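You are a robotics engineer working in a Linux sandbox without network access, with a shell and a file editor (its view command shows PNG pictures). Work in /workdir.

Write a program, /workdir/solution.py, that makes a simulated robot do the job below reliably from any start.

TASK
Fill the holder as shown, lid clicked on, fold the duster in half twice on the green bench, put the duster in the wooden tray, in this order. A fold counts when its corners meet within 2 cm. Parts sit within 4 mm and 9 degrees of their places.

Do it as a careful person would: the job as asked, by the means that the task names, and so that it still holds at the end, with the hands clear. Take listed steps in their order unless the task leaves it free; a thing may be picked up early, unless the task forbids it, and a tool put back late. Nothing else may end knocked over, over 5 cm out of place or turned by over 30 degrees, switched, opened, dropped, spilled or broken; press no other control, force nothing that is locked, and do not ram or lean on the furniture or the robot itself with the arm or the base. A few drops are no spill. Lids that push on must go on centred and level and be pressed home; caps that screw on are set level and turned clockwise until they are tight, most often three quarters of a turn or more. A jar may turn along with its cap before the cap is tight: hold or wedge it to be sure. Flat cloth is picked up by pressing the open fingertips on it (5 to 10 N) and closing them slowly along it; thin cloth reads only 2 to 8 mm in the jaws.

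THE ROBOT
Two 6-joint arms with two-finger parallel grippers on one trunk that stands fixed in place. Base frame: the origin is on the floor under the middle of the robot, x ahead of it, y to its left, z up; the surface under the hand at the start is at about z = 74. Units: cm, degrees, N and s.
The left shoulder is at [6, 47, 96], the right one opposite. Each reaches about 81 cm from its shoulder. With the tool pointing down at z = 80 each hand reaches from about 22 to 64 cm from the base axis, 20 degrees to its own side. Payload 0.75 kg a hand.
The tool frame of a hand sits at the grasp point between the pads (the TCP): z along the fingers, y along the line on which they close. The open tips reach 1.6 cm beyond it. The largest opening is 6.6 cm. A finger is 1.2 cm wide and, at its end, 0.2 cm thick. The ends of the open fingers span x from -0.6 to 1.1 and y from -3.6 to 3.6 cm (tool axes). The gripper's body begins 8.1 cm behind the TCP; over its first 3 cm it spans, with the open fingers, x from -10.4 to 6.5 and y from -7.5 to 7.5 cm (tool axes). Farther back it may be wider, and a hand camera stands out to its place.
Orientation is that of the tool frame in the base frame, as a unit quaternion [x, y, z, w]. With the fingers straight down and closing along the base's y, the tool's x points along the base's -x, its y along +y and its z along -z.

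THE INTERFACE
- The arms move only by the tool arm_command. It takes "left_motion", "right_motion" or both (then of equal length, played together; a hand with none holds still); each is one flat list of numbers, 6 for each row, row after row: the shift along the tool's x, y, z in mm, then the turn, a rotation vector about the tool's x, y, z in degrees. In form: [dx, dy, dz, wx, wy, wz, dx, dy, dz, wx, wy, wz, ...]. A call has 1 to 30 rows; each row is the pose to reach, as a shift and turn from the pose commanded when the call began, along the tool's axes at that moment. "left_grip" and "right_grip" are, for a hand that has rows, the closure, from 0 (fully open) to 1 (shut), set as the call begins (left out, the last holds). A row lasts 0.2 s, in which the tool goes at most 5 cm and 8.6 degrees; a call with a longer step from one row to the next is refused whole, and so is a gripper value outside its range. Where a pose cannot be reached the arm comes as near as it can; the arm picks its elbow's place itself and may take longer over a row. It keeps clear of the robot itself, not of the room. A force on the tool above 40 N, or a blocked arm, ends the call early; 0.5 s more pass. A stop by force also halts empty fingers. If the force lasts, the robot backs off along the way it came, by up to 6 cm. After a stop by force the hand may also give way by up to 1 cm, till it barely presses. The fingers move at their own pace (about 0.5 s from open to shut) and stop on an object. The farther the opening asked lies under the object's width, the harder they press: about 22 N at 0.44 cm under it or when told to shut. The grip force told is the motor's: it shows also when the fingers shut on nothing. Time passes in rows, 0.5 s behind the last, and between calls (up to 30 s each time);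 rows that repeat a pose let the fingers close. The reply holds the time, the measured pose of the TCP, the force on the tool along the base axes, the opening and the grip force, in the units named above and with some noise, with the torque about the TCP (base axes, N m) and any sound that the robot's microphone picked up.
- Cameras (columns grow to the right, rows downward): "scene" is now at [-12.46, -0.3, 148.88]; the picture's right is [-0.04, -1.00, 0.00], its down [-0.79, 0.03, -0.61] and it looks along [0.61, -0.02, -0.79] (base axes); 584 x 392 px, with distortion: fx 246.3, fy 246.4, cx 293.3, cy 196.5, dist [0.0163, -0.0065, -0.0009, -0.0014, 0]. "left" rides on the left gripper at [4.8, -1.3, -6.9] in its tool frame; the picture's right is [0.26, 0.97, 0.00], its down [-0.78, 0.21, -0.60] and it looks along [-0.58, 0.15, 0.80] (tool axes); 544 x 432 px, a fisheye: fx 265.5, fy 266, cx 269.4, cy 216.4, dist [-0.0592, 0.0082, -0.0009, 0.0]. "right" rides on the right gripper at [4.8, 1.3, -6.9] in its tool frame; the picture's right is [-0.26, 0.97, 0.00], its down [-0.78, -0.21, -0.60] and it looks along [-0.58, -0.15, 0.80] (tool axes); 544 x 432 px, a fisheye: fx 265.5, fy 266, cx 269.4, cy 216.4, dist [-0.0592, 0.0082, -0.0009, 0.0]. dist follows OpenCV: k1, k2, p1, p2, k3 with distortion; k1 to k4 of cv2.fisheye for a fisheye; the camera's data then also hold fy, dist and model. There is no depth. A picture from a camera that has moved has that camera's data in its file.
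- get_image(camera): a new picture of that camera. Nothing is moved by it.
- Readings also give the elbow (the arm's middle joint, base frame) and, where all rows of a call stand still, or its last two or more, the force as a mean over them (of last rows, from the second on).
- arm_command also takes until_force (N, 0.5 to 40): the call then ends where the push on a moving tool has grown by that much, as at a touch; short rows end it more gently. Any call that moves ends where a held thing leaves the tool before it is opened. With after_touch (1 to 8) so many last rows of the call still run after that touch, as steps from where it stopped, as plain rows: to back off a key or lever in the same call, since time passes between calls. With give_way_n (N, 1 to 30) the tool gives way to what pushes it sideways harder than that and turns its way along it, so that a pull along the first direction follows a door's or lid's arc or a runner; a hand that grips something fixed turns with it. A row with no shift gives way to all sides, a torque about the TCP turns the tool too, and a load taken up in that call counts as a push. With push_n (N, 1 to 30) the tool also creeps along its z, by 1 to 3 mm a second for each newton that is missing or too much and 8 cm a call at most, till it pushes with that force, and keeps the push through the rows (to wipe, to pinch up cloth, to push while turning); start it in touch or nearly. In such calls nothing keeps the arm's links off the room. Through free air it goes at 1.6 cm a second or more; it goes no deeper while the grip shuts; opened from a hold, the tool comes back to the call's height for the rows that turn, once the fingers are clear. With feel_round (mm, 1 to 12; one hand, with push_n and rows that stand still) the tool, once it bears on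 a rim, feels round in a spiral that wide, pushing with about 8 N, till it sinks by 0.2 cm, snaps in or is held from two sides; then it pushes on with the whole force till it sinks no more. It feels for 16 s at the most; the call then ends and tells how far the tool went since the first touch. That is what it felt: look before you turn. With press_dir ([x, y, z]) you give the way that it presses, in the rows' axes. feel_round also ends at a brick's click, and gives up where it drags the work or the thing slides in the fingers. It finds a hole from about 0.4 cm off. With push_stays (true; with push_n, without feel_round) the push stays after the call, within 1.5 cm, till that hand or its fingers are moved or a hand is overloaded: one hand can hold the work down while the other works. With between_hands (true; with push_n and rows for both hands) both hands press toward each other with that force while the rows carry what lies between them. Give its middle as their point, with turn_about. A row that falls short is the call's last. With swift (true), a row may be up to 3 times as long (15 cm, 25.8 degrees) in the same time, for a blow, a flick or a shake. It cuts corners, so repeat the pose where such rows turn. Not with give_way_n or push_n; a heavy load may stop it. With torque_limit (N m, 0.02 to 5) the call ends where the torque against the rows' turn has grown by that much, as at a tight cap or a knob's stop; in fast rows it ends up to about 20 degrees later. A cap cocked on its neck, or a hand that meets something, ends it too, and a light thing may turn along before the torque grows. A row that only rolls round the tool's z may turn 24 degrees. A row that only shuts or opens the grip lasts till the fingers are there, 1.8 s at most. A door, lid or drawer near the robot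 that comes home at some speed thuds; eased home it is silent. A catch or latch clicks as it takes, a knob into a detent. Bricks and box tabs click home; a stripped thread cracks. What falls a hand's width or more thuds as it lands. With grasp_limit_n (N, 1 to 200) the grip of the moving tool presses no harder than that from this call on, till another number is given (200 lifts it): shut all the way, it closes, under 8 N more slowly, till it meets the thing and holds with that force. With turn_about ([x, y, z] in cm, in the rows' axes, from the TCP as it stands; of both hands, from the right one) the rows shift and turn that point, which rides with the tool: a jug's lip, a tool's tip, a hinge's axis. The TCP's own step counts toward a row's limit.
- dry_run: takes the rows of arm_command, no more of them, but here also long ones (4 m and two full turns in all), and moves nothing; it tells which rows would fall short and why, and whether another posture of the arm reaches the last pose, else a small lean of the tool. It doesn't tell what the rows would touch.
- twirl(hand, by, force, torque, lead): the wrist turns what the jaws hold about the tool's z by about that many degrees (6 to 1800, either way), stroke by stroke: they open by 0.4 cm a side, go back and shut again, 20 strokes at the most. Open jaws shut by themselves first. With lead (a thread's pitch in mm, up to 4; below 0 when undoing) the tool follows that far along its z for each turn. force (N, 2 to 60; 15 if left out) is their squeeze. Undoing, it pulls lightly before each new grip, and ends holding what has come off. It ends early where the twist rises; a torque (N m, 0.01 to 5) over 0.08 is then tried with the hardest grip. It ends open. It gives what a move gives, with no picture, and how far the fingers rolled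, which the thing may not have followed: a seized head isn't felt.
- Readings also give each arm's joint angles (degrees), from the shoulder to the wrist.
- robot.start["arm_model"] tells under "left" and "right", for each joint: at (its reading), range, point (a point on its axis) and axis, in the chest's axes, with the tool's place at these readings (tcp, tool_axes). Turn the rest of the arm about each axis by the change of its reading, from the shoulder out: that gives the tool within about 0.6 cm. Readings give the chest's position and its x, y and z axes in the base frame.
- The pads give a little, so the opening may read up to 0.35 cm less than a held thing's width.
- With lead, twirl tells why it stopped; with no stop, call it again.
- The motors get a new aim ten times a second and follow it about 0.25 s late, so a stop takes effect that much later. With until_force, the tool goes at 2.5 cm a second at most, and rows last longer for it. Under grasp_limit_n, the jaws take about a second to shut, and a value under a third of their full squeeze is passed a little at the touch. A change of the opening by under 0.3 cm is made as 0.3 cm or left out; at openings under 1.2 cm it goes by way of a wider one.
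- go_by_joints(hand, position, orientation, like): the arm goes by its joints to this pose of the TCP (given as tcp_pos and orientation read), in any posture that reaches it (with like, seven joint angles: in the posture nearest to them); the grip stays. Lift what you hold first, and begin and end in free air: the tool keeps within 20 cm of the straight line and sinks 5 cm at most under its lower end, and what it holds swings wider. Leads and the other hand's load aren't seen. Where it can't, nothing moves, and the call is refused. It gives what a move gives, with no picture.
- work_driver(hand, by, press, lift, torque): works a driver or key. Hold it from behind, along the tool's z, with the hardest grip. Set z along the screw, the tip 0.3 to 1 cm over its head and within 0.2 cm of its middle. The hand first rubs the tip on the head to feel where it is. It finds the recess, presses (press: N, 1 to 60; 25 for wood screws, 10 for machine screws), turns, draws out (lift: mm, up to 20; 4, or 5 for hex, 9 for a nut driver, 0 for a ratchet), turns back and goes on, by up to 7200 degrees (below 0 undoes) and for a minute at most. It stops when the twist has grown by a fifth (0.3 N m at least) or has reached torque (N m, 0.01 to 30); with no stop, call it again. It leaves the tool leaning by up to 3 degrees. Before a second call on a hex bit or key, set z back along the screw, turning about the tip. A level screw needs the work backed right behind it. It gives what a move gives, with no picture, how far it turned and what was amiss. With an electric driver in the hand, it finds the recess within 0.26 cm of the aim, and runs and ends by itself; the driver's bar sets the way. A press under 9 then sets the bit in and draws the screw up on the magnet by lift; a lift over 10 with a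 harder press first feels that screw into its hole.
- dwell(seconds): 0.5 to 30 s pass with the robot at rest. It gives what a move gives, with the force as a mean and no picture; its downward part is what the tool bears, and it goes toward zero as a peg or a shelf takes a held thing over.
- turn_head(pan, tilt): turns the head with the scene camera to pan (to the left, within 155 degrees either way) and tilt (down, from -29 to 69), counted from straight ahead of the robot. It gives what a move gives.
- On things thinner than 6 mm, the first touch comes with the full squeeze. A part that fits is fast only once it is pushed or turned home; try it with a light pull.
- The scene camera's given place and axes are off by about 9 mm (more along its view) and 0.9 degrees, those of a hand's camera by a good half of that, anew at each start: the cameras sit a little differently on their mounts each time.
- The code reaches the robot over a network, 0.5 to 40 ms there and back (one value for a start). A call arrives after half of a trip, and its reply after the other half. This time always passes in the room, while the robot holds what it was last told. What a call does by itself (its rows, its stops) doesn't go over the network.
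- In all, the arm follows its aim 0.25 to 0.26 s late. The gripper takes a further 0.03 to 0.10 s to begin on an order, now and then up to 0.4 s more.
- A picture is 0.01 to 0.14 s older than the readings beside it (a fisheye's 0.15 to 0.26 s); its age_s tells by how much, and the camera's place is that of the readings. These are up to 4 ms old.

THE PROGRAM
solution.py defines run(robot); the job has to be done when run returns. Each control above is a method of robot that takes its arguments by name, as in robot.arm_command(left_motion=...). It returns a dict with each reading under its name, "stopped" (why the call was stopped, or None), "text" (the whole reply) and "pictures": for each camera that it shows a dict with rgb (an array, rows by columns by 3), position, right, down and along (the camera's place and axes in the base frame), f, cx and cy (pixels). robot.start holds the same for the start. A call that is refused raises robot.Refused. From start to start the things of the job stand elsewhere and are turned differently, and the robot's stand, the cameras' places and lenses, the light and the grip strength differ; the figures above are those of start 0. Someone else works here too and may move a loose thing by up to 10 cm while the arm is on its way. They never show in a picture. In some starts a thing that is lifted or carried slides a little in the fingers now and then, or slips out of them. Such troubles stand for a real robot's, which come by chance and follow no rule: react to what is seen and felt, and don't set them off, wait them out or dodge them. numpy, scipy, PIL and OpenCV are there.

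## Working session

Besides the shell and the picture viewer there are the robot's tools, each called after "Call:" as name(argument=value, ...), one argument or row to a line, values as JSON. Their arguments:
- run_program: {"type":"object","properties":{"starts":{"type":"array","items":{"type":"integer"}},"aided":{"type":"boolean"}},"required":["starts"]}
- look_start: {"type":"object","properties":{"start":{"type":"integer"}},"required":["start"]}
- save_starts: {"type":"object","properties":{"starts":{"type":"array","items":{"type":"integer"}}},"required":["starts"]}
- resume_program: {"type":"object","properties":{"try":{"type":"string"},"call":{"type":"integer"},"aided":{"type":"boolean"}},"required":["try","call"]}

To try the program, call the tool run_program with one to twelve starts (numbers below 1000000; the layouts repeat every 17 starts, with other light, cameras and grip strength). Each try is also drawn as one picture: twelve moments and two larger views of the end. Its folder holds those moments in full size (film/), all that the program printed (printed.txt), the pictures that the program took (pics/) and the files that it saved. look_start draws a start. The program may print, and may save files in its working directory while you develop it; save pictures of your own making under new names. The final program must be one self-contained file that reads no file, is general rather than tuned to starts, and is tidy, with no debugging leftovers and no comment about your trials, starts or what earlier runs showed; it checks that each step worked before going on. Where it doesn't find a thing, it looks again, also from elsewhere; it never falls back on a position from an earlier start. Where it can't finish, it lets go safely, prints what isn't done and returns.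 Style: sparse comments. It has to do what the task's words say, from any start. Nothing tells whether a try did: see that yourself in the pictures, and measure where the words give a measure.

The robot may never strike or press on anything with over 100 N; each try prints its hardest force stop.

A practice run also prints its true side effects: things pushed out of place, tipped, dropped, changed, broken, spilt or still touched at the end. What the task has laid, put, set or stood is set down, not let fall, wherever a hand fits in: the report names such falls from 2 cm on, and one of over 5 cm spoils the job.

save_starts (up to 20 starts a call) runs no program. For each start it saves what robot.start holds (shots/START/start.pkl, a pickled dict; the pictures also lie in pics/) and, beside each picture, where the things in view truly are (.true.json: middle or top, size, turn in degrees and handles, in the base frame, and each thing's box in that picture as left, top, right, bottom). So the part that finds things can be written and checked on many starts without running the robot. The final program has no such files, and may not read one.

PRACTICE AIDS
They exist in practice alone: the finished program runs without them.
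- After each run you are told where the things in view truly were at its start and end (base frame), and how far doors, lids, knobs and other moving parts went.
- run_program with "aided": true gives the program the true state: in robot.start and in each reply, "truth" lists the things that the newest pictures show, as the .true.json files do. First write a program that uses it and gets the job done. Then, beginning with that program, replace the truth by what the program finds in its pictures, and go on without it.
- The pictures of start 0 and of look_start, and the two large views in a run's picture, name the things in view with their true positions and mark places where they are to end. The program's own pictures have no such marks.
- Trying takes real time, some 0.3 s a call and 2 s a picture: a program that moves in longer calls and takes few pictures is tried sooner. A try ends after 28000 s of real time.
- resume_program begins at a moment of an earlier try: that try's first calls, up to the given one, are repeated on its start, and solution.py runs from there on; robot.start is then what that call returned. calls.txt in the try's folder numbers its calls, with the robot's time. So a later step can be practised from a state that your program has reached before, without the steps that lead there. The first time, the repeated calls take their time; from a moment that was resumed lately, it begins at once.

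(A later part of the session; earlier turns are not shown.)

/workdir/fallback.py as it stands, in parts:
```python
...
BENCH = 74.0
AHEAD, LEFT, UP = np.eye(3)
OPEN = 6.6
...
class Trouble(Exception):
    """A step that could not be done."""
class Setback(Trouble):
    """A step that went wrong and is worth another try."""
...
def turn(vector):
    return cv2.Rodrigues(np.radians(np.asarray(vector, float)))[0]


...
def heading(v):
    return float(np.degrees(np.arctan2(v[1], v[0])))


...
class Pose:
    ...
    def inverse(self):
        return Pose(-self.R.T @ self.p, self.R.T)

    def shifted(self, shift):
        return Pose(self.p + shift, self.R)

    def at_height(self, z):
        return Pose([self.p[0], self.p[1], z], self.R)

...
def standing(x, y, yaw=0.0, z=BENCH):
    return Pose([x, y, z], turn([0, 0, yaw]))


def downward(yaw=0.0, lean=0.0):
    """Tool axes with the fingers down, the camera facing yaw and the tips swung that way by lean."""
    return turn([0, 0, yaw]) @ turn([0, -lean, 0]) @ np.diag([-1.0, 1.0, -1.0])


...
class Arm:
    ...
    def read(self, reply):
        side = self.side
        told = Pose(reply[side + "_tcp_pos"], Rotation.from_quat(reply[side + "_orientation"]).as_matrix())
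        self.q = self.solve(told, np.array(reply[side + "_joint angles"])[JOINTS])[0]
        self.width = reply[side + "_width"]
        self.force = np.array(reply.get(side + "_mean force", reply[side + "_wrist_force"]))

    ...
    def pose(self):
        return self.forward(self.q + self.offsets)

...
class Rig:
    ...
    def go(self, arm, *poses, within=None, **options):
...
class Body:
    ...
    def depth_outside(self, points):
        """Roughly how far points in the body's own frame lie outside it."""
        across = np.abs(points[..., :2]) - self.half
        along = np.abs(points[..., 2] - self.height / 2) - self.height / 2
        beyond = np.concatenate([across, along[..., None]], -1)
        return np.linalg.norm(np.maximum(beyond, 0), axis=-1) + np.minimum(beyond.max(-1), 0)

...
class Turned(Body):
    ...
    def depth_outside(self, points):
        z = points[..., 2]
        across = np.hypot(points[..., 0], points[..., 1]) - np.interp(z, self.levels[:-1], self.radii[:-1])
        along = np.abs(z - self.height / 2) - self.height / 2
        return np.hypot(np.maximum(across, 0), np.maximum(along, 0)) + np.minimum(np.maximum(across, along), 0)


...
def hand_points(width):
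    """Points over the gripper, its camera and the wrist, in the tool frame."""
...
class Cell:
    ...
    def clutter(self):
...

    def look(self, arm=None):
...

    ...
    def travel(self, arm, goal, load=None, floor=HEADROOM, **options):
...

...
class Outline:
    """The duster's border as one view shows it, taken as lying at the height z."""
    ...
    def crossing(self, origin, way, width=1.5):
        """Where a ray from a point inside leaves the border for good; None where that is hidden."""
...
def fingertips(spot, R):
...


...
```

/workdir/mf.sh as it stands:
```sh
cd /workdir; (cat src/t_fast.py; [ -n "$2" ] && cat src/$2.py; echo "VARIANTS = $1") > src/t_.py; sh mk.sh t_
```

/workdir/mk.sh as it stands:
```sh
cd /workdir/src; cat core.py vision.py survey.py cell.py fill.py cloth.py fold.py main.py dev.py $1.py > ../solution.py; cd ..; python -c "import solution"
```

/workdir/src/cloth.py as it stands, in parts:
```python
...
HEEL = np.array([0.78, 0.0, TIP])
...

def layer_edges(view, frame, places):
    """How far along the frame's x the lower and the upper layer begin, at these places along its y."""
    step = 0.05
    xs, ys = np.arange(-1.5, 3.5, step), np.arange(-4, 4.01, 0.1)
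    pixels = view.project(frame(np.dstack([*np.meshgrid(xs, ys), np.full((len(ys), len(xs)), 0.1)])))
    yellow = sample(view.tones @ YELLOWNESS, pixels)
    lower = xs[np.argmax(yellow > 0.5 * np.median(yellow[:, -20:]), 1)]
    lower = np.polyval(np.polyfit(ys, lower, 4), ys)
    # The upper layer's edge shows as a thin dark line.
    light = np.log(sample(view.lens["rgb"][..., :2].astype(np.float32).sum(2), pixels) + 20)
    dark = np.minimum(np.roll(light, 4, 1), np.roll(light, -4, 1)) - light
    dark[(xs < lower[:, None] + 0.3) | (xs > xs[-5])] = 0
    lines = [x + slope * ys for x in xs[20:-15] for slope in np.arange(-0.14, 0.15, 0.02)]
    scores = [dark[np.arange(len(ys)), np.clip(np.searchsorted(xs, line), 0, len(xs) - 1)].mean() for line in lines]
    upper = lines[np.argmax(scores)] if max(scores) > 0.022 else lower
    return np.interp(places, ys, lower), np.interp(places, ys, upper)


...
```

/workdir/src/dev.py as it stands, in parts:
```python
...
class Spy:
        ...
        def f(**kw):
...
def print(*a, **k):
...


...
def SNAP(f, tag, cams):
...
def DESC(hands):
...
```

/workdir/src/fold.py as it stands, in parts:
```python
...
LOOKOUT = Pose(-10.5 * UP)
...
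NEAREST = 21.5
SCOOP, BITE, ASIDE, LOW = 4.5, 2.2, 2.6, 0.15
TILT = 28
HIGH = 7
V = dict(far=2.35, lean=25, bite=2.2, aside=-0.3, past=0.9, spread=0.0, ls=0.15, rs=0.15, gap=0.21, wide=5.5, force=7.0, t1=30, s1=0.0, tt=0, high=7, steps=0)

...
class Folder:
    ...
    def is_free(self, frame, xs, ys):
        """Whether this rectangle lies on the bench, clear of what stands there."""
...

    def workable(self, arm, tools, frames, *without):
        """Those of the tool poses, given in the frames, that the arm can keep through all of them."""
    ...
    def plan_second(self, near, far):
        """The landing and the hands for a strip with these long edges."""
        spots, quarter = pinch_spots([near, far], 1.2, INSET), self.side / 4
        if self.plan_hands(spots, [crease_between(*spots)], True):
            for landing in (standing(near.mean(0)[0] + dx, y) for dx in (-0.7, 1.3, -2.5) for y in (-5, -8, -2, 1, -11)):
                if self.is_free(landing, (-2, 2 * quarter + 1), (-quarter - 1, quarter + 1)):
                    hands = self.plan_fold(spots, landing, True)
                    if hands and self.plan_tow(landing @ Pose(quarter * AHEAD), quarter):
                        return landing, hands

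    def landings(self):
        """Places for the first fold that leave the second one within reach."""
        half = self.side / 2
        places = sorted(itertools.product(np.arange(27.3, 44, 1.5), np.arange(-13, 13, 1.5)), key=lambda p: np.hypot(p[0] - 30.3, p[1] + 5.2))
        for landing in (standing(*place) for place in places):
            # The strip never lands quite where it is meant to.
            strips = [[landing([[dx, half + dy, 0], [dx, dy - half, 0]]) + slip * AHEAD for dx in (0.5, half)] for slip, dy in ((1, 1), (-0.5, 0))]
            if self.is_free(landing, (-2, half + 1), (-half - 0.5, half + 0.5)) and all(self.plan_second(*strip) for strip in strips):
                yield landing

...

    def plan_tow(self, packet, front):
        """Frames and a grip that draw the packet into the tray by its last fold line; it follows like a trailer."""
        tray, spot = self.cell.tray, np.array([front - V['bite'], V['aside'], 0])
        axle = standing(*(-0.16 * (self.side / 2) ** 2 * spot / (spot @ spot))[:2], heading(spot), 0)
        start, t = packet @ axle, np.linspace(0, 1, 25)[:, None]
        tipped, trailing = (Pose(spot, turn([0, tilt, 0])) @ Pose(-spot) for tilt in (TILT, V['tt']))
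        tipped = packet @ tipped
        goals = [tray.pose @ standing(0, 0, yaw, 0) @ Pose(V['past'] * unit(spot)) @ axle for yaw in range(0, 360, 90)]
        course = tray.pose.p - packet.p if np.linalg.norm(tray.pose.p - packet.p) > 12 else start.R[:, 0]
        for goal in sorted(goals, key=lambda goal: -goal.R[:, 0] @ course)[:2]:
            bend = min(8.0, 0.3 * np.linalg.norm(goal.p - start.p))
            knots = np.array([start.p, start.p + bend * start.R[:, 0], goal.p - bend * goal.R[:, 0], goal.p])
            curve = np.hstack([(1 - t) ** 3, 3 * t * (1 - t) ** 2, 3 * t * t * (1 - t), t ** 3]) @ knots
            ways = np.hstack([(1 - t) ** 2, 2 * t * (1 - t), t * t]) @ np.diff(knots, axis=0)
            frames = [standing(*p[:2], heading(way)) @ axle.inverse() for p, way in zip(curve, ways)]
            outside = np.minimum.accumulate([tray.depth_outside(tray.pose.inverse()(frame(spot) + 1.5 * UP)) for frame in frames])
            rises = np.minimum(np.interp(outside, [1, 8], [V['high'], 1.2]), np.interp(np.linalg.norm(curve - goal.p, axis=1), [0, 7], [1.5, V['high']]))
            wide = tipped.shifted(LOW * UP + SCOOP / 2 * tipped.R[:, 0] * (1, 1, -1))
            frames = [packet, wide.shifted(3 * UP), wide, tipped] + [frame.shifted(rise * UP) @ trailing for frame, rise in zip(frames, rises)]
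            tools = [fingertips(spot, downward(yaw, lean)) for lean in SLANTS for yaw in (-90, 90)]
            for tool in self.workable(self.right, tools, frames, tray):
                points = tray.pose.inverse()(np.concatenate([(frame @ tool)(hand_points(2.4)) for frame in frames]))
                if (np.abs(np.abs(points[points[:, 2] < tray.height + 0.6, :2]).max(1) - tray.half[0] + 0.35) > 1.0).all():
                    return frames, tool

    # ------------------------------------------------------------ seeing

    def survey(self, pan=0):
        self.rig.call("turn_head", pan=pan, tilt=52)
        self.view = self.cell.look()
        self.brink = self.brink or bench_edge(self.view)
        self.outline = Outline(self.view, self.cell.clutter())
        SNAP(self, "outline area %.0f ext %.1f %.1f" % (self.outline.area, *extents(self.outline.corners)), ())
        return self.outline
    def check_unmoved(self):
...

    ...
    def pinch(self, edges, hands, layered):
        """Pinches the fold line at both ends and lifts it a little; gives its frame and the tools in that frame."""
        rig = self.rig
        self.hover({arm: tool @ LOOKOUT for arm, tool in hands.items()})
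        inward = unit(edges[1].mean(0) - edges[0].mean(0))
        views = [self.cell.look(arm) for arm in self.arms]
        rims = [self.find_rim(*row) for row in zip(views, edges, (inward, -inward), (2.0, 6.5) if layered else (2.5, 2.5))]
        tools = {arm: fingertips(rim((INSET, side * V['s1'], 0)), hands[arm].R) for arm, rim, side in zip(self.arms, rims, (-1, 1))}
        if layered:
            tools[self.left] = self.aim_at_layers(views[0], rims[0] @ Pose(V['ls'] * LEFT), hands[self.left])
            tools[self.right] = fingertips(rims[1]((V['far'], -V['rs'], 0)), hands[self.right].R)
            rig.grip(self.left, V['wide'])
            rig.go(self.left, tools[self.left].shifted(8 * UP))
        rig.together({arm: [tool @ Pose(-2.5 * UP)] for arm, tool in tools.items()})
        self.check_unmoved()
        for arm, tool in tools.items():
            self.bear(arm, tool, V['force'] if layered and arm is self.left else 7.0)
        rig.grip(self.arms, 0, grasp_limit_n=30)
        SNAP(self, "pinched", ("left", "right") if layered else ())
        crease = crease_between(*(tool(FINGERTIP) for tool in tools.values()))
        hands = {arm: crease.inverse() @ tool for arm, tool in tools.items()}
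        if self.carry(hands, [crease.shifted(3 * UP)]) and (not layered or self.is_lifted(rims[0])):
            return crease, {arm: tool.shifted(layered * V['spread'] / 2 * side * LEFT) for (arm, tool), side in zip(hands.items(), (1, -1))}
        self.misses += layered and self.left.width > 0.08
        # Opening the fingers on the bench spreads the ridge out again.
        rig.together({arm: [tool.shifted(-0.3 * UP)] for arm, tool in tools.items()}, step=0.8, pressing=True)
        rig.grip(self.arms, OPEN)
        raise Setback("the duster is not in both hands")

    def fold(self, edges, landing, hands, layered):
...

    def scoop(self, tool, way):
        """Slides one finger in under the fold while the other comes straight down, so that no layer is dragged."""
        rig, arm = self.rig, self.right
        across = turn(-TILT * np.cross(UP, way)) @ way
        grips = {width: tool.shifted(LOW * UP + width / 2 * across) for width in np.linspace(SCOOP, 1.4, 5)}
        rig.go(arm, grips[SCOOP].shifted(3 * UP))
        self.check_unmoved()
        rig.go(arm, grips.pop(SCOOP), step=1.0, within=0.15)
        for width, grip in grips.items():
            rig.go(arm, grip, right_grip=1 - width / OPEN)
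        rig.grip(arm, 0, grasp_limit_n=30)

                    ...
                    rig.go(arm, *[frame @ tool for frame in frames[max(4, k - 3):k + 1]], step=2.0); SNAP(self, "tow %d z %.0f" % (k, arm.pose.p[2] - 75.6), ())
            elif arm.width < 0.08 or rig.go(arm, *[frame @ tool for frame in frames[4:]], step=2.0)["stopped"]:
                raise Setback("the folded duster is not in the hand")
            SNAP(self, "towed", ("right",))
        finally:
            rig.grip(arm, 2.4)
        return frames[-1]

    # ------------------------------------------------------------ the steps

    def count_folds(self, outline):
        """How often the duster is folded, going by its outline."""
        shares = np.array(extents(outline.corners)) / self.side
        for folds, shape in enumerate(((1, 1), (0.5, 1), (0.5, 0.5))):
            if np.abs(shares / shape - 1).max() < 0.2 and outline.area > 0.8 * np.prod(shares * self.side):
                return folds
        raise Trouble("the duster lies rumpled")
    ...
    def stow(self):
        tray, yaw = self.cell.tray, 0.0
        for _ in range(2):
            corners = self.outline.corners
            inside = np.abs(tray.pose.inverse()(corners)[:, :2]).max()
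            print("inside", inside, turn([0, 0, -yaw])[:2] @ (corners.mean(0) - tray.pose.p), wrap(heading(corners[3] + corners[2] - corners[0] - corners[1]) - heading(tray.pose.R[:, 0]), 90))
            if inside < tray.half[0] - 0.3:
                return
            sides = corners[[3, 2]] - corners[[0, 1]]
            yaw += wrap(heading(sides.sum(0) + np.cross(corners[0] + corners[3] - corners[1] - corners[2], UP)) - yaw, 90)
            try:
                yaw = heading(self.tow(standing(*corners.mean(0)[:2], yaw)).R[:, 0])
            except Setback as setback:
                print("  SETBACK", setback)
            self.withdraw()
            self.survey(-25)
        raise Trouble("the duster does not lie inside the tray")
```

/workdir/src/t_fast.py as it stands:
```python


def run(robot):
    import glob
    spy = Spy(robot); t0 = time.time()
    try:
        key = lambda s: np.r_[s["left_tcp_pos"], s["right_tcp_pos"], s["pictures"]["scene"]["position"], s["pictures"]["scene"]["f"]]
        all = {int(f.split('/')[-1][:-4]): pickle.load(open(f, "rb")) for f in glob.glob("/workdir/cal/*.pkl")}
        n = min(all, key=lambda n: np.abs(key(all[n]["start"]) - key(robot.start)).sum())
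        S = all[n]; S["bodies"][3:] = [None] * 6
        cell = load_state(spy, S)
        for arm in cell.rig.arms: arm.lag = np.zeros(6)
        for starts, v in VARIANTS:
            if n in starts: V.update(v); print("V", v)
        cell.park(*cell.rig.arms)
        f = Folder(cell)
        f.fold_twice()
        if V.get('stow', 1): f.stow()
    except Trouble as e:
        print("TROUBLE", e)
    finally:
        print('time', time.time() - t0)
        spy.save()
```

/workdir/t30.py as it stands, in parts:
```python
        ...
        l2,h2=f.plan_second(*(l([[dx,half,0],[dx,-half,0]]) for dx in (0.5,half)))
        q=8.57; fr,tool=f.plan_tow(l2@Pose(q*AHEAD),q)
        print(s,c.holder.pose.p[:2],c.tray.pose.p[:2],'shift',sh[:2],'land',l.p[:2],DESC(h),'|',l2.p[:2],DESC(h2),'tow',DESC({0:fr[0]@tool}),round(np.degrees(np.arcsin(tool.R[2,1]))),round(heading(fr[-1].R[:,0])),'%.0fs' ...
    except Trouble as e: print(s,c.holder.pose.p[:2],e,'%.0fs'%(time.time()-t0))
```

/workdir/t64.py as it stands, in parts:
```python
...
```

```bash
cd /workdir; python - <<'E'
s=open('src/fold.py').read()
a=s.index("    def plan_tow(self"); b=s.index("    # ------------------------------------------------------------ seeing")
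s=s[:a]+'''    def tow_paths(self, packet, spot):
        """Ways into the tray for a packet that is drawn by this spot and follows like a trailer."""
        tray, t = self.cell.tray, np.linspace(0, 1, 25)[:, None]
        axle = Pose(-0.16 * (self.side / 2) ** 2 / spot[0] * AHEAD)
        start = packet @ axle
        goals = [tray.pose @ standing(0, 0, yaw, 0) @ standing(V['past'], -1.0, 5, 0) @ axle for yaw in range(0, 360, 90)]
        course = tray.pose.p - packet.p if np.linalg.norm(tray.pose.p - packet.p) > 12 else start.R[:, 0]
        for goal in sorted(goals, key=lambda goal: -goal.R[:, 0] @ course)[:2]:
            bend = min(8.0, 0.3 * np.linalg.norm(goal.p - start.p))
            knots = np.array([start.p, start.p + bend * start.R[:, 0], goal.p - bend * goal.R[:, 0], goal.p])
            curve = np.hstack([(1 - t) ** 3, 3 * t * (1 - t) ** 2, 3 * t * t * (1 - t), t ** 3]) @ knots
            ways = np.hstack([(1 - t) ** 2, 2 * t * (1 - t), t * t]) @ np.diff(knots, axis=0)
            frames = [standing(*p[:2], heading(way)) @ axle.inverse() @ Pose(spot) for p, way in zip(curve, ways)]
            outside = np.minimum.accumulate([tray.depth_outside(tray.pose.inverse()(frame.p + 1.5 * UP)) for frame in frames])
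            rises = np.minimum(np.interp(outside, [1, 8], [HIGH, 1.2]), np.interp(np.linalg.norm(curve - goal.p, axis=1), [0, 7], [1.5, HIGH]))
            yield [frame.shifted(rise * UP) for frame, rise in zip(frames, rises)]

    def plan_tow(self, packet, front, tilts=(TILT, 20)):
        """The tool's poses to look from, to grip the last fold line at and to draw the packet into the tray."""
        tray, spot = self.cell.tray, np.array([front - BITE, -0.3, 0])
        for tilt, path, lean in itertools.product(tilts, self.tow_paths(packet, spot), (0, 10, 18, 25, 31, 36)):
            tipped = packet @ Pose(spot, turn([0, tilt, 0]))
            wide = tipped.shifted(LOW * UP + SCOOP / 2 * tipped.R[:, 0] * (1, 1, -1))
            # The hand leans to reach the packet and rights itself on the way.
            righted = [frame @ Pose(R=turn([min(1, i / 8) * min(0, 14 - lean), 0, 0])) for i, frame in enumerate(path)]
            frames = [packet @ Pose(spot), wide.shifted(3 * UP), wide, tipped] + righted
            for tool in self.workable(self.right, [fingertips(0, downward(90, lean))], frames, tray):
                poses = [frame @ tool for frame in frames]
                points = tray.pose.inverse()(np.concatenate([pose(hand_points(2.4)) for pose in poses]))
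                if (np.abs(np.abs(points[points[:, 2] < tray.height + 0.6, :2]).max(1) - tray.half[0] + 0.35) > 1.0).all():
                    return poses[0] @ LOOKOUT, poses[3], poses[4:]

'''+s[b:]
a=s.index("    def scoop(self"); b=s.index("    # ------------------------------------------------------------ the steps")
s=s[:a]+'''    def scoop(self, tool):
        """Slides one finger in under the fold while the other comes straight down, so that no layer is dragged."""
        rig, arm = self.rig, self.right
        across = tool.R[:, 1] * (1, 1, -1) * -np.sign(tool.R[2, 1])
        grips = {width: tool.shifted(LOW * UP + width / 2 * across) for width in np.linspace(SCOOP, 1.4, 5)}
        rig.go(arm, grips[SCOOP].shifted(3 * UP))
        self.check_unmoved()
        rig.go(arm, grips.pop(SCOOP), step=1.0, within=0.15)
        for width, grip in grips.items():
            rig.go(arm, grip, right_grip=1 - width / OPEN)
        rig.grip(arm, 0, grasp_limit_n=30)

    def tow(self, packet):
        """Grips the packet by its last fold line, which is ahead in its frame, and draws it into the tray."""
        cell, rig, arm = self.cell, self.rig, self.right
        plan = self.plan_tow(packet, self.side / 4)
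        if not plan:
            raise Trouble("the folded duster lies where the hand can't draw it into the tray")
        rig.grip(arm, SCOOP)
        cell.travel(arm, plan[0], floor=82)
        rim = Outline(cell.look(arm), cell.clutter(), packet.p[2] + 1.0).crossing(packet.at_height(BENCH)(4.5 * AHEAD), packet.R[:, 0])
        if rim is None:
            raise Setback("the duster's fold line is not to be seen")
        lookout, grip, path = self.plan_tow(packet, packet.inverse()(rim)[0]) or plan
        print("tow", packet.p, packet.inverse()(rim)[0], DESC({arm: lookout}), np.degrees(np.arcsin(grip.R[2, 1])))
        cell.travel(arm, lookout, floor=82)
        self.scoop(grip)
        SNAP(self, "gripped", ("right",))
        try:
            if arm.width < 0.08 or rig.go(arm, *path, step=2.0)["stopped"]:
                raise Setback("the folded duster is not in the hand")
            SNAP(self, "towed", ("right",))
        finally:
            rig.grip(arm, 2.4)

'''+s[b:]
s=s.replace("""                yaw = heading(self.tow(standing(*corners.mean(0)[:2], yaw)).R[:, 0])
""","""                self.tow(standing(*corners.mean(0)[:2], yaw))
                yaw = heading(self.right.pose.R[:, 1] * -1)
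""")
s=s.replace("""            for landing in (standing(near.mean(0)[0] + dx, y) for dx in (-0.7, 1.3, -2.5) for y in (-5, -8, -2, 1, -11)):""","""            for landing in (standing(x, y) for x in np.arange(29.8, 37, 1.5) for y in (-8, -10.5, -5, -13, -2)):""")
s=s.replace("self.plan_tow(landing @ Pose(quarter * AHEAD), quarter):","self.plan_tow(landing @ Pose((quarter + 0.5, 1, 0)), quarter, [TILT]):")
s=s.replace("np.hypot(p[0] - 30.3, p[1] + 5.2)","np.hypot(p[0] - 30.9, p[1] + 5.5)").replace(", tt=0, high=7, steps=0)",")").replace("bite=2.2, aside=-0.3, ","").replace("SCOOP, BITE, ASIDE, LOW = 4.5, 2.2, 2.6, 0.15","SCOOP, BITE, LOW = 4.5, 2.2, 0.15")
open('src/fold.py','w').write(s)
s=open('t30.py').read()
s=s.replace("fr,tool=f.plan_tow","lo,g,path=f.plan_tow").replace("DESC({0:fr[0]@tool}),round(np.degrees(np.arcsin(tool.R[2,1]))),round(heading(fr[-1].R[:,0]))","DESC({0:lo}),round(np.degrees(np.arcsin(g.R[2,1]))),round(heading(-path[-1].R[:,1])),g.R[:,1].round(2)")
open('t30.py','w').write(s)
E
sh mk.sh t_all; python t30.py; python t64.py 5 | head -7
```

```text
0 [55. 31.] [ 45.5 -36.4] shift [0. 0.] land [28.8 -2.5] [(-90, 0), (90, 0)] | [29.8 -8. ] [(0, 25), (0, 0)] tow [(90, 25)] 28 -100 [-0.88  0.    0.47] 4s
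1 [60. 26.] the duster lies where the hands can't fold it 21s
2 [60. 26.] the duster lies where the hands can't fold it 24s
3 [50. 36.] [ 47.4 -35.8] shift [0. 0.] land [30.3 -4. ] [(-84, 0), (96, 0)] | [29.8 -8. ] [(0, 25), (0, 0)] tow [(90, 25)] 28 -70 [-0.88  0.    0.47] 2s
4 [55. 31.] [ 55.1 -39.1] shift [0. 0.] land [30.3 -5.5] [(-92, 0), (88, 0)] | [29.8 -8. ] [(0, 25), (0, 0)] tow [(90, 25)] 28 -89 [-0.88  0.    0.47] 2s
5 [60. 16.] the duster lies where the hands can't fold it 23s
6 [55. 31.] [ 52.8 -41.4] shift [0. 0.] land [30.3 -5.5] [(-93, 0), (87, 0)] | [29.8 -8. ] [(0, 25), (0, 0)] tow [(90, 25)] 28 -58 [-0.88  0.    0.47] 3s
7 [55. 21.] [ 41.  -50.3] shift [0. 0.] land [30.3 -5.5] [(84, -6), (84, 0)] | [29.8 -8. ] [(0, 25), (0, 0)] tow [(90, 25)] 28 -78 [-0.88  0.    0.47] 2s
8 [55. 31.] [ 55.9 -43.3] shift [0. 0.] land [30.3 -5.5] [(-91, 0), (89, 0)] | [29.8 -8. ] [(0, 25), (0, 0)] tow [(90, 25)] 28 -58 [-0.88  0.    0.47] 3s
9 [55. 31.] [ 55.9 -44.2] shift [0. 0.] land [30.3 -5.5] [(-86, 0), (94, 0)] | [29.8 -8. ] [(0, 25), (0, 0)] tow [(90, 25)] 28 -70 [-0.88  0.    0.47] 3s
10 [55. 21.] [ 47.5 -51.8] shift [0. 0.] land [30.3 -5.5] [(86, -6), (86, 0)] | [29.8 -8. ] [(0, 25), (0, 0)] tow [(90, 25)] 28 -84 [-0.88  0.    0.47] 3s
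11 [55. 36.] [ 51.3 -38. ] shift [0. 0.] land [30.3 -5.5] [(-91, 0), (89, 0)] | [29.8 -8. ] [(0, 25), (0, 0)] tow [(90, 25)] 28 -62 [-0.88  0.    0.47] 3s
12 [50. 31.] [ 51.3 -44.4] shift [0. 0.] land [30.3 -5.5] [(-92, 0), (88, 0)] | [29.8 -8. ] [(0, 25), (0, 0)] tow [(90, 25)] 28 -91 [-0.88  0.    0.47] 2s
13 [55. 41.] [ 48.6 -33.5] shift [0. 0.] land [28.8 -2.5] [(-93, 0), (87, 0)] | [29.8 -8. ] [(0, 25), (0, 0)] tow [(90, 25)] 28 -73 [-0.88  0.    0.47] 3s
14 [55. 31.] [ 44.2 -36.3] shift [0. 0.] land [30.3 -4. ] [(-91, 0), (89, 0)] | [29.8 -8. ] [(0, 25), (0, 0)] tow [(90, 25)] 28 -73 [-0.88  0.    0.47] 3s
15 [60. 26.] the duster lies where the hands can't fold it 20s
16 [55. 26.] [ 50.7 -43.2] shift [0. 0.] land [30.3 -5.5] [(-90, 0), (90, 0)] | [29.8 -8. ] [(0, 25), (0, 0)] tow [(90, 25)] 28 -94 [-0.88  0.    0.47] 3s
5 tray [ 45.8 -51.6] -97.0 holder [60. 16.] (4.0, 11.5) [ 32.3  -0.7  31.5 -35.   65.6 -36.5  66.5  -2.2]
 tow from hem x,y:
   28 ..####################
   30 ....##################
   32 .......###############
   34 ..........############
   36 ..............########
```

```bash
cd /workdir; python - <<'E'
s=open('src/fold.py').read()
s=s.replace("for x in np.arange(29.8, 37, 1.5) for y in","for x in max(29.8, self.brink + 1.9) + np.arange(0, 6, 1.5) for y in")
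s=s.replace("if self.is_free(landing, (-2, 2 * quarter + 1)","if self.is_free(landing, (-1, 2 * quarter + 1)")
s=s.replace("Pose((quarter + 0.5, 1, 0)), quarter, [TILT])","Pose((quarter + 0.3) * AHEAD), quarter, [TILT])")
s=s.replace("itertools.product(np.arange(27.3, 44, 1.5), np.arange(-13, 13, 1.5))","itertools.product(np.arange(28.6, 38, 0.75), np.arange(-11.5, 2, 1.5))")
s=s.replace("self.is_free(landing, (-2, half + 1)","self.is_free(landing, (-1.8, half + 1)")
open('src/fold.py','w').write(s)
E
sh mk.sh t_all; python t30.py | cut -c1-140
```

```text
0 [55. 31.] [ 45.5 -36.4] shift [0. 0.] land [30.1 -2.5] [(-90, 0), (90, 0)] | [29.8 -8. ] [(0, 25), (0, 5)] tow [(90, 25)] 28 -100 [-0.88  
1 [60. 26.] [ 57.9 -45.8] shift [0. 0.] land [31.6 -5.5] [(91, -10), (91, 0)] | [30.9 -8. ] [(0, 25), (0, 0)] tow [(90, 31)] 28 -83 [-0.88  
2 [60. 26.] [ 47.2 -46.2] shift [-3.  0.] land [31.6 -5.5] [(-89, 18), (91, 0)] | [30.9 -8. ] [(0, 25), (0, 0)] tow [(90, 31)] 28 -75 [-0.88
3 [50. 36.] [ 47.4 -35.8] shift [0. 0.] land [30.1 -4. ] [(-84, 0), (96, 0)] | [29.8 -8. ] [(0, 25), (0, 0)] tow [(90, 25)] 28 -70 [-0.88  0
4 [55. 31.] [ 55.1 -39.1] shift [0. 0.] land [30.85 -5.5 ] [(-92, 0), (88, 0)] | [29.8 -8. ] [(0, 25), (0, 0)] tow [(90, 25)] 28 -89 [-0.88 
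5 [60. 16.] [ 45.8 -51.6] shift [0. 0.] land [31.6 -5.5] [(-91, 38), (89, 0)] | [30.9 -8. ] [(0, 25), (0, 0)] tow [(90, 31)] 28 -92 [-0.88  
6 [55. 31.] [ 52.8 -41.4] shift [0. 0.] land [30.85 -5.5 ] [(-93, 0), (87, 0)] | [29.8 -8. ] [(0, 25), (0, 0)] tow [(90, 25)] 28 -58 [-0.88 
7 [55. 21.] [ 41.  -50.3] shift [0. 0.] land [30.85 -5.5 ] [(84, -6), (84, 0)] | [29.8 -8. ] [(0, 25), (0, 0)] tow [(90, 25)] 28 -78 [-0.88 
8 [55. 31.] [ 55.9 -43.3] shift [0. 0.] land [30.85 -5.5 ] [(-91, 0), (89, 0)] | [29.8 -8. ] [(0, 25), (0, 0)] tow [(90, 25)] 28 -58 [-0.88 
9 [55. 31.] [ 55.9 -44.2] shift [0. 0.] land [30.85 -5.5 ] [(-86, 0), (94, 0)] | [29.8 -8. ] [(0, 25), (0, 0)] tow [(90, 25)] 28 -70 [-0.88 
10 [55. 21.] [ 47.5 -51.8] shift [0. 0.] land [30.85 -5.5 ] [(86, -6), (86, 0)] | [29.8 -8. ] [(0, 25), (0, 0)] tow [(90, 25)] 28 -84 [-0.88
11 [55. 36.] [ 51.3 -38. ] shift [0. 0.] land [30.85 -5.5 ] [(-91, 0), (89, 0)] | [29.8 -8. ] [(0, 25), (0, 0)] tow [(90, 25)] 28 -62 [-0.88
12 [50. 31.] [ 51.3 -44.4] shift [0. 0.] land [30.85 -5.5 ] [(-92, 0), (88, 0)] | [29.8 -8. ] [(0, 25), (0, 0)] tow [(90, 25)] 28 -91 [-0.88
13 [55. 41.] [ 48.6 -33.5] shift [0. 0.] land [28.6 -2.5] [(-93, 0), (87, 0)] | [29.8 -8. ] [(0, 25), (0, 0)] tow [(90, 25)] 28 -73 [-0.88  
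14 [55. 31.] [ 44.2 -36.3] shift [0. 0.] land [30.85 -4.  ] [(-91, 0), (89, 0)] | [29.8 -8. ] [(0, 25), (0, 0)] tow [(90, 25)] 28 -73 [-0.88
15 [60. 26.] [ 56.8 -42.1] shift [0. 0.] land [31.6 -5.5] [(88, -6), (88, 0)] | [30.9 -8. ] [(0, 25), (0, 0)] tow [(90, 31)] 28 -67 [-0.88  
16 [55. 26.] [ 50.7 -43.2] shift [0. 0.] land [30.85 -5.5 ] [(-90, 0), (90, 0)] | [29.8 -8. ] [(0, 25), (0, 0)] tow [(90, 25)] 28 -94 [-0.88
```

```bash
cd /workdir; python - <<'E'
s=open('src/cloth.py').read()
s=s.replace("def layer_edges(view, frame, places):","def layer_edges(view, frame, places, reach=4.0):").replace("np.arange(-4, 4.01, 0.1)","np.arange(-reach, reach + 0.01, 0.1)")
s=s.replace("np.polyfit(ys, lower, 4)","np.polyfit(ys, lower, int(reach))")
open('src/cloth.py','w').write(s)
s=open('src/fold.py').read()
s=s.replace("""        rig.grip(self.arms, 0, grasp_limit_n=30)
        SNAP(self, "pinched\"""","""        if layered:
            heel = standing(*self.left.pose(HEEL)[:2], heading(-self.left.pose.R[:, 0]), self.left.pose(HEEL)[2] - 0.1) @ Pose(-AHEAD)
            print("  heel", *(np.array(layer_edges(self.cell.look(self.left), heel, (-2, 2), 2.0)) - 1), heel.p[2] - BENCH)
        rig.grip(self.arms, 0, grasp_limit_n=30)
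        SNAP(self, "pinched\"""")
open('src/fold.py','w').write(s)
s=open('src/t_fast.py').read()
s=s.replace("""        print('time', time.time() - t0)
""","""        print('time', time.time() - t0)
        robot.turn_head(pan=150, tilt=-20)
""")
open('src/t_fast.py','w').write(s)
E
sh mf.sh "[((0,3,12,36),dict(gap=0.08)),((2,4,13,42),dict(gap=0.21)),((8,9,34,38),dict(gap=0.35))]"
```

```text
(no output)
```

Call:
run_program(
  starts=[0,3,12,36,2,4,13,42,8,9,34,38],
  aided=true,
)

```text
start 0: the program ran to its end; ended at 189 s after 95 calls; force stops 0; side effects: none; picture: runs/118_start0/film.png
truly, at the start (base frame, cm): polish tin middle [42.6, 28.0, 76.1], turned -127.0 degrees; lemon oil bottle middle [49.0, 45.1, 78.7], turned 162.0 degrees; round wax brush middle [49.6, 22.2, 79.6], turned -173.0 degrees; pale filler stick middle [43.6, 42.2, 77.1], turned 76.0 degrees; dark filler stick middle [29.1, 27.3, 77.1], turned -91.0 degrees; red lid middle [39.0, 18.1, 74.6], turned 103.0 degrees; duster middle [49.1, -3.8, 74.0], its own corners [[31.6, 14.1, 74.1], [31.5, -20.2, 74.1], [65.7, -21.0, 74.1], [65.8, 13.4, 74.1]], 100% lying open; green bench top [65.0, -3.0, 74.0], turned -90.0 degrees; wooden tray top [45.5, -36.4, 74.5], turned -105.0 degrees; wooden tray middle [45.5, -36.4, 75.5], turned -105.0 degrees; leaflet middle [80.7, 25.6, 87.3], turned -107.0 degrees
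truly, at the end (base frame, cm): polish tin middle [42.6, 28.0, 76.1], turned -127.0 degrees; lemon oil bottle middle [49.0, 45.1, 78.7], turned 162.0 degrees; round wax brush middle [49.6, 22.2, 79.6], turned -173.0 degrees; pale filler stick middle [43.6, 42.2, 77.1], turned 76.0 degrees; red lid middle [39.0, 18.1, 74.6], turned 103.0 degrees; duster middle [45.2, -31.7, 76.0], its own corners [[58.4, -32.3, 74.6], [57.2, -32.0, 74.7], [40.8, -17.1, 74.1], [43.0, -21.3, 74.1]], 34% lying open; green bench top [65.0, -3.0, 74.0], turned -90.0 degrees; wooden tray top [45.5, -36.4, 74.5], turned -105.0 degrees; wooden tray middle [45.5, -36.4, 75.5], turned -105.0 degrees
TROUBLE the folded duster lies where the hand can't draw it into the tray

start 3: the program ran to its end; ended at 183 s after 95 calls; force stops 0; side effects: none; picture: runs/118_start3/film.png
truly, at the start (base frame, cm): polish tin middle [36.4, 29.0, 76.1], turned -5.0 degrees; lemon oil bottle middle [26.7, 48.6, 78.7], turned 24.0 degrees; round wax brush middle [24.7, 40.5, 79.6], turned -137.0 degrees; pale filler stick middle [30.2, 33.5, 77.1], turned -83.0 degrees; dark filler stick middle [39.6, 57.8, 77.1], turned -53.0 degrees; red lid middle [27.3, 26.4, 74.6], turned 106.0 degrees; duster middle [39.9, 1.3, 74.0], its own corners [[20.8, 17.4, 74.1], [24.1, -16.8, 74.1], [58.1, -14.1, 74.1], [54.8, 20.0, 74.1]], 100% lying open; green bench top [60.0, 2.0, 74.0], turned -90.0 degrees; wooden tray middle [47.4, -35.8, 75.5], turned -75.0 degrees
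truly, at the end (base frame, cm): polish tin middle [36.4, 29.0, 76.1], turned -5.0 degrees; duster middle [45.3, -34.4, 74.9], its own corners [[50.4, -23.9, 74.6], [49.7, -24.7, 74.9], [48.6, -23.3, 75.1], [48.8, -23.2, 75.0]], 28% lying open; green bench top [60.0, 2.0, 74.0], turned -90.0 degrees; wooden tray top [47.4, -35.8, 74.5], turned -75.0 degrees; wooden tray middle [47.4, -35.8, 75.5], turned -75.0 degrees

start 12: the program ran to its end; ended at 183 s after 93 calls; force stops 0; side effects: none; picture: runs/118_start12/film.png
truly, at the start (base frame, cm): polish tin middle [27.4, 36.7, 76.1], turned -134.0 degrees; lemon oil bottle middle [26.7, 26.8, 78.7], turned 75.0 degrees; round wax brush middle [38.6, 44.1, 79.6], turned 120.0 degrees; pale filler stick middle [32.4, 51.0, 77.1], turned -79.0 degrees; dark filler stick middle [37.2, 35.7, 77.1], turned 15.0 degrees; red lid middle [31.7, 19.6, 74.6], turned 16.0 degrees; duster middle [40.2, -0.9, 74.0], its own corners [[23.2, 17.5, 74.1], [22.2, -16.9, 74.1], [56.4, -18.5, 74.1], [57.2, 15.8, 74.1]], 100% lying open; green bench top [60.0, -3.0, 74.0], turned -90.0 degrees; wooden tray top [51.3, -44.4, 74.5], turned -96.0 degrees
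truly, at the end (base frame, cm): round wax brush middle [38.6, 44.1, 79.6], turned 120.0 degrees; dark filler stick middle [37.2, 35.7, 77.1], turned 15.0 degrees; red lid middle [31.7, 19.6, 74.6], turned 16.0 degrees; duster middle [51.8, -44.3, 74.9], its own corners [[62.1, -37.9, 74.6], [60.5, -38.5, 74.9], [60.8, -37.1, 74.7], [61.2, -37.3, 74.7]], 27% lying open; green bench top [60.0, -3.0, 74.0], turned -90.0 degrees; wooden tray top [51.3, -44.4, 74.5], turned -96.0 degrees; wooden tray middle [51.3, -44.4, 75.5], turned -96.0 degrees

start 36: the program ran to its end; ended at 305 s after 155 calls; force stops 0; side effects: none; picture: runs/118_start36/film.png
truly, at the start (base frame, cm): polish tin middle [53.2, 21.0, 76.1], turned 99.0 degrees; lemon oil bottle middle [38.3, 22.6, 78.7], turned 89.0 degrees; round wax brush middle [40.6, 45.1, 79.6], turned -74.0 degrees; pale filler stick middle [47.9, 21.5, 77.1], turned 169.0 degrees; dark filler stick middle [48.9, 38.5, 77.1], turned 12.0 degrees; red lid middle [37.9, 31.0, 74.6], turned 60.0 degrees; duster middle [56.7, -9.5, 74.0], its own corners [[38.9, 8.1, 74.1], [39.5, -26.3, 74.1], [73.6, -26.3, 74.1], [73.1, 8.0, 74.1]], 100% lying open; green bench top [70.0, -8.0, 74.0], turned -90.0 degrees; wooden tray top [47.2, -46.2, 74.5], turned -80.0 degrees; wooden tray middle [47.2, -46.2, 75.5], turned -80.0 degrees
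truly, at the end (base frame, cm): lemon oil bottle middle [38.3, 22.6, 78.7], turned 89.0 degrees; round wax brush middle [40.6, 45.1, 79.6], turned -74.0 degrees; dark filler stick middle [48.9, 38.5, 77.1], turned 12.0 degrees; red lid middle [37.9, 31.0, 74.6], turned 60.0 degrees; duster middle [38.8, -8.7, 74.3], its own corners [[29.2, -1.6, 74.1], [33.1, 1.1, 74.1], [32.0, 0.2, 74.1], [28.8, -2.7, 74.2]], 29% lying open; wooden tray top [47.2, -46.2, 74.5], turned -80.0 degrees; wooden tray middle [47.2, -46.2, 75.5], turned -80.0 degrees
TROUBLE the duster does not lie inside the tray

start 2: the program ran to its end; ended at 353 s after 155 calls; force stops 0; side effects: none; picture: runs/118_start2/film.png
truly, at the start (base frame, cm): polish tin middle [53.2, 21.0, 76.1], turned 99.0 degrees; lemon oil bottle middle [38.3, 22.6, 78.7], turned 89.0 degrees; round wax brush middle [40.6, 45.1, 79.6], turned -74.0 degrees; pale filler stick middle [47.9, 21.5, 77.1], turned 169.0 degrees; dark filler stick middle [48.9, 38.5, 77.1], turned 12.0 degrees; red lid middle [37.9, 31.0, 74.6], turned 60.0 degrees; duster middle [56.7, -9.5, 74.0], its own corners [[38.9, 8.1, 74.1], [39.5, -26.3, 74.1], [73.6, -26.3, 74.1], [73.1, 8.0, 74.1]], 100% lying open; green bench top [70.0, -8.0, 74.0], turned -90.0 degrees; wooden tray top [47.2, -46.2, 74.5], turned -80.0 degrees
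truly, at the end (base frame, cm): duster middle [56.7, -9.4, 74.0], its own corners [[38.9, 8.1, 74.1], [39.5, -26.3, 74.1], [73.7, -26.3, 74.1], [72.9, 8.1, 74.1]], 100% lying open; wooden tray middle [47.2, -46.2, 75.5], turned -80.0 degrees
TROUBLE the duster can't be picked up

start 4: the program ran to its end; ended at 191 s after 96 calls; force stops 0; side effects: none; picture: runs/118_start4/film.png
truly, at the start (base frame, cm): polish tin middle [45.1, 20.2, 76.1], turned 174.0 degrees; lemon oil bottle middle [28.2, 36.7, 78.7], turned 114.0 degrees; round wax brush middle [55.0, 48.4, 79.6], turned 48.0 degrees; pale filler stick middle [42.3, 38.7, 77.1], turned -110.0 degrees; dark filler stick middle [47.3, 27.7, 77.1], turned 65.0 degrees; red lid middle [36.2, 23.6, 74.6], turned 104.0 degrees; duster middle [43.7, -6.0, 74.0], its own corners [[26.7, 12.4, 74.1], [25.7, -22.0, 74.1], [59.9, -23.5, 74.1], [60.7, 10.7, 74.1]], 100% lying open; green bench top [65.0, -3.0, 74.0], turned -90.0 degrees; wooden tray top [55.1, -39.1, 74.5], turned -94.0 degrees
truly, at the end (base frame, cm): polish tin middle [45.1, 20.2, 76.1], turned 174.0 degrees; round wax brush middle [55.0, 48.4, 79.6], turned 48.0 degrees; pale filler stick middle [42.3, 38.7, 77.1], turned -110.0 degrees; dark filler stick middle [47.3, 27.7, 77.1], turned 65.0 degrees; red lid middle [36.2, 23.6, 74.6], turned 104.0 degrees; duster middle [54.2, -38.0, 75.0], its own corners [[63.0, -30.4, 74.6], [62.8, -31.5, 74.9], [62.8, -30.1, 74.8], [62.0, -30.1, 74.7]], 26% lying open; green bench top [65.0, -3.0, 74.0], turned -90.0 degrees; wooden tray top [55.1, -39.1, 74.5], turned -94.0 degrees; wooden tray middle [55.1, -39.1, 75.5], turned -94.0 degrees

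start 13: the program ran to its end; ended at 188 s after 95 calls; force stops 0; side effects: none; picture: runs/118_start13/film.png
truly, at the start (base frame, cm): polish tin middle [45.0, 33.1, 76.1], turned -153.0 degrees; lemon oil bottle middle [44.9, 61.3, 78.7], turned 135.0 degrees; round wax brush middle [48.6, 40.9, 79.6], turned -35.0 degrees; pale filler stick middle [49.1, 54.9, 77.1], turned -142.0 degrees; dark filler stick middle [36.3, 27.8, 77.1], turned -67.0 degrees; red lid middle [33.7, 49.2, 74.6], turned 39.0 degrees; duster middle [43.5, 4.9, 74.0], its own corners [[26.9, 23.7, 74.1], [25.1, -10.6, 74.1], [59.2, -13.1, 74.1], [61.0, 21.2, 74.1]], 100% lying open; green bench top [65.0, 7.0, 74.0], turned -90.0 degrees; wooden tray top [48.6, -33.5, 74.5], turned -78.0 degrees; wooden tray middle [48.6, -33.5, 75.5], turned -78.0 degrees
truly, at the end (base frame, cm): polish tin middle [45.0, 33.1, 76.1], turned -153.0 degrees; lemon oil bottle middle [44.9, 61.3, 78.7], turned 135.0 degrees; round wax brush middle [48.6, 40.9, 79.6], turned -35.0 degrees; pale filler stick middle [49.1, 54.9, 77.1], turned -142.0 degrees; dark filler stick middle [36.3, 27.8, 77.1], turned -67.0 degrees; red lid middle [33.7, 49.2, 74.6], turned 39.0 degrees; duster middle [47.3, -32.7, 74.9], its own corners [[53.4, -22.3, 74.6], [51.0, -23.0, 74.9], [52.8, -22.4, 74.8], [53.1, -22.4, 74.7]], 26% lying open; green bench top [65.0, 7.0, 74.0], turned -90.0 degrees; wooden tray top [48.6, -33.5, 74.5], turned -78.0 degrees; wooden tray middle [48.6, -33.5, 75.5], turned -78.0 degrees

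start 42: the program ran to its end; ended at 203 s after 101 calls; force stops 0; side effects: none; picture: runs/118_start42/film.png
truly, at the start (base frame, cm): polish tin middle [40.7, 20.7, 76.1], turned -104.0 degrees; lemon oil bottle middle [41.3, 39.5, 78.7], turned -97.0 degrees; round wax brush middle [49.6, 29.5, 79.6], turned 103.0 degrees; pale filler stick middle [37.8, 32.3, 77.1], turned 117.0 degrees; dark filler stick middle [56.9, 46.0, 77.1], turned -82.0 degrees; red lid middle [29.5, 40.2, 74.6], turned 76.0 degrees; duster middle [47.6, -4.9, 74.0], its own corners [[30.5, 13.4, 74.1], [29.7, -20.9, 74.1], [63.8, -22.4, 74.1], [64.6, 11.9, 74.1]], 100% lying open; green bench top [65.0, -3.0, 74.0], turned -90.0 degrees; wooden tray top [55.9, -43.3, 74.5], turned -63.0 degrees
truly, at the end (base frame, cm): polish tin middle [40.7, 20.7, 76.1], turned -104.0 degrees; pale filler stick middle [37.8, 32.3, 77.1], turned 117.0 degrees; duster middle [54.3, -43.2, 74.8], its own corners [[56.8, -31.2, 74.6], [55.2, -32.1, 74.9], [55.3, -32.2, 74.8], [55.8, -31.8, 74.7]], 27% lying open; wooden tray middle [55.9, -43.3, 75.5], turned -63.0 degrees

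start 8: the program ran to its end; ended at 194 s after 96 calls; force stops 0; side effects: none; picture: runs/118_start8/film.png
truly, at the start (base frame, cm): polish tin middle [40.7, 20.7, 76.1], turned -104.0 degrees; lemon oil bottle middle [41.3, 39.5, 78.7], turned -97.0 degrees; round wax brush middle [49.6, 29.5, 79.6], turned 103.0 degrees; pale filler stick middle [37.8, 32.3, 77.1], turned 117.0 degrees; dark filler stick middle [56.9, 46.0, 77.1], turned -82.0 degrees; red lid middle [29.5, 40.2, 74.6], turned 76.0 degrees; duster middle [47.6, -4.9, 74.0], its own corners [[30.5, 13.4, 74.1], [29.7, -20.9, 74.1], [63.8, -22.4, 74.1], [64.6, 11.8, 74.1]], 100% lying open; green bench top [65.0, -3.0, 74.0], turned -90.0 degrees; wooden tray top [55.9, -43.3, 74.5], turned -63.0 degrees
truly, at the end (base frame, cm): polish tin middle [40.7, 20.7, 76.1], turned -104.0 degrees; lemon oil bottle middle [41.3, 39.5, 78.7], turned -97.0 degrees; round wax brush middle [49.6, 29.5, 79.6], turned 103.0 degrees; pale filler stick middle [37.8, 32.3, 77.1], turned 117.0 degrees; dark filler stick middle [56.9, 46.0, 77.1], turned -82.0 degrees; duster middle [54.5, -43.4, 74.9], its own corners [[57.0, -32.1, 74.6], [55.6, -32.6, 74.9], [56.3, -32.1, 74.8], [56.6, -32.0, 74.7]], 27% lying open; green bench top [65.0, -3.0, 74.0], turned -90.0 degrees; wooden tray middle [55.9, -43.3, 75.5], turned -63.0 degrees

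start 9: the program ran to its end; ended at 190 s after 97 calls; force stops 0; side effects: none; picture: runs/118_start9/film.png
truly, at the start (base frame, cm): polish tin middle [40.1, 29.4, 76.1], turned 36.0 degrees; lemon oil bottle middle [41.5, 17.8, 78.7], turned 180.0 degrees; round wax brush middle [41.0, 39.8, 79.6], turned -85.0 degrees; pale filler stick middle [32.5, 30.5, 77.1], turned -55.0 degrees; dark filler stick middle [47.7, 43.1, 77.1], turned 42.0 degrees; red lid middle [41.7, 47.8, 74.6], turned 80.0 degrees; duster middle [44.3, -3.4, 74.0], its own corners [[25.5, 13.2, 74.1], [28.0, -21.1, 74.1], [62.2, -19.3, 74.1], [59.7, 15.0, 74.1]], 100% lying open; green bench top [65.0, -3.0, 74.0], turned -90.0 degrees; wooden tray top [55.9, -44.2, 74.5], turned -75.0 degrees
truly, at the end (base frame, cm): polish tin middle [40.1, 29.4, 76.1], turned 36.0 degrees; lemon oil bottle middle [41.5, 17.8, 78.7], turned 180.0 degrees; round wax brush middle [41.0, 39.8, 79.6], turned -85.0 degrees; pale filler stick middle [32.5, 30.5, 77.1], turned -55.0 degrees; dark filler stick middle [47.7, 43.1, 77.1], turned 42.0 degrees; red lid middle [41.7, 47.8, 74.6], turned 80.0 degrees; duster middle [54.7, -42.9, 75.0], its own corners [[57.8, -31.4, 75.1], [60.2, -34.3, 74.9], [59.4, -32.6, 74.7], [60.2, -32.3, 74.6]], 27% lying open; wooden tray middle [55.9, -44.2, 75.5], turned -75.0 degrees

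start 34: the program ran to its end; ended at 194 s after 96 calls; force stops 0; side effects: none; picture: runs/118_start34/film.png
truly, at the start (base frame, cm): polish tin middle [42.6, 28.0, 76.1], turned -127.0 degrees; lemon oil bottle middle [49.0, 45.1, 78.7], turned 162.0 degrees; round wax brush middle [49.6, 22.2, 79.6], turned -173.0 degrees; pale filler stick middle [43.6, 42.2, 77.1], turned 76.0 degrees; dark filler stick middle [29.1, 27.3, 77.1], turned -91.0 degrees; red lid middle [39.0, 18.1, 74.6], turned 103.0 degrees; duster middle [49.1, -3.8, 74.0], its own corners [[31.6, 14.1, 74.1], [31.5, -20.2, 74.1], [65.7, -21.0, 74.1], [65.8, 13.4, 74.1]], 100% lying open; green bench top [65.0, -3.0, 74.0], turned -90.0 degrees; wooden tray top [45.5, -36.4, 74.5], turned -105.0 degrees; leaflet middle [80.7, 25.6, 87.3], turned -107.0 degrees
truly, at the end (base frame, cm): polish tin middle [42.6, 28.0, 76.1], turned -127.0 degrees; lemon oil bottle middle [49.0, 45.1, 78.7], turned 162.0 degrees; pale filler stick middle [43.6, 42.2, 77.1], turned 76.0 degrees; dark filler stick middle [29.1, 27.3, 77.1], turned -91.0 degrees; red lid middle [39.0, 18.1, 74.6], turned 103.0 degrees; duster middle [45.6, -35.9, 75.0], its own corners [[56.7, -30.7, 74.6], [54.3, -30.2, 74.9], [55.7, -30.5, 74.8], [55.7, -30.4, 74.7]], 25% lying open; green bench top [65.0, -3.0, 74.0], turned -90.0 degrees; wooden tray top [45.5, -36.4, 74.5], turned -105.0 degrees; wooden tray middle [45.5, -36.4, 75.5], turned -105.0 degrees

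start 38: the program ran to its end; ended at 193 s after 98 calls; force stops 0; side effects: none; picture: runs/118_start38/film.png
truly, at the start (base frame, cm): polish tin middle [45.1, 20.2, 76.1], turned 174.0 degrees; lemon oil bottle middle [28.3, 36.7, 78.7], turned 114.0 degrees; round wax brush middle [55.0, 48.4, 79.6], turned 48.0 degrees; pale filler stick middle [42.3, 38.7, 77.1], turned -110.0 degrees; dark filler stick middle [47.3, 27.7, 77.1], turned 65.0 degrees; red lid middle [36.2, 23.6, 74.6], turned 104.0 degrees; duster middle [43.7, -6.0, 74.0], its own corners [[26.7, 12.4, 74.1], [25.7, -22.0, 74.1], [59.9, -23.6, 74.1], [60.7, 10.7, 74.1]], 100% lying open; green bench top [65.0, -3.0, 74.0], turned -90.0 degrees; wooden tray top [55.1, -39.1, 74.5], turned -94.0 degrees
truly, at the end (base frame, cm): pale filler stick middle [42.3, 38.7, 77.1], turned -110.0 degrees; red lid middle [36.2, 23.6, 74.6], turned 104.0 degrees; duster middle [56.1, -38.8, 75.0], its own corners [[66.3, -32.9, 74.6], [63.7, -32.5, 74.9], [65.5, -32.0, 74.7], [65.6, -32.2, 74.7]], 26% lying open; green bench top [65.0, -3.0, 74.0], turned -90.0 degrees; wooden tray middle [55.1, -39.1, 75.5], turned -94.0 degrees
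```

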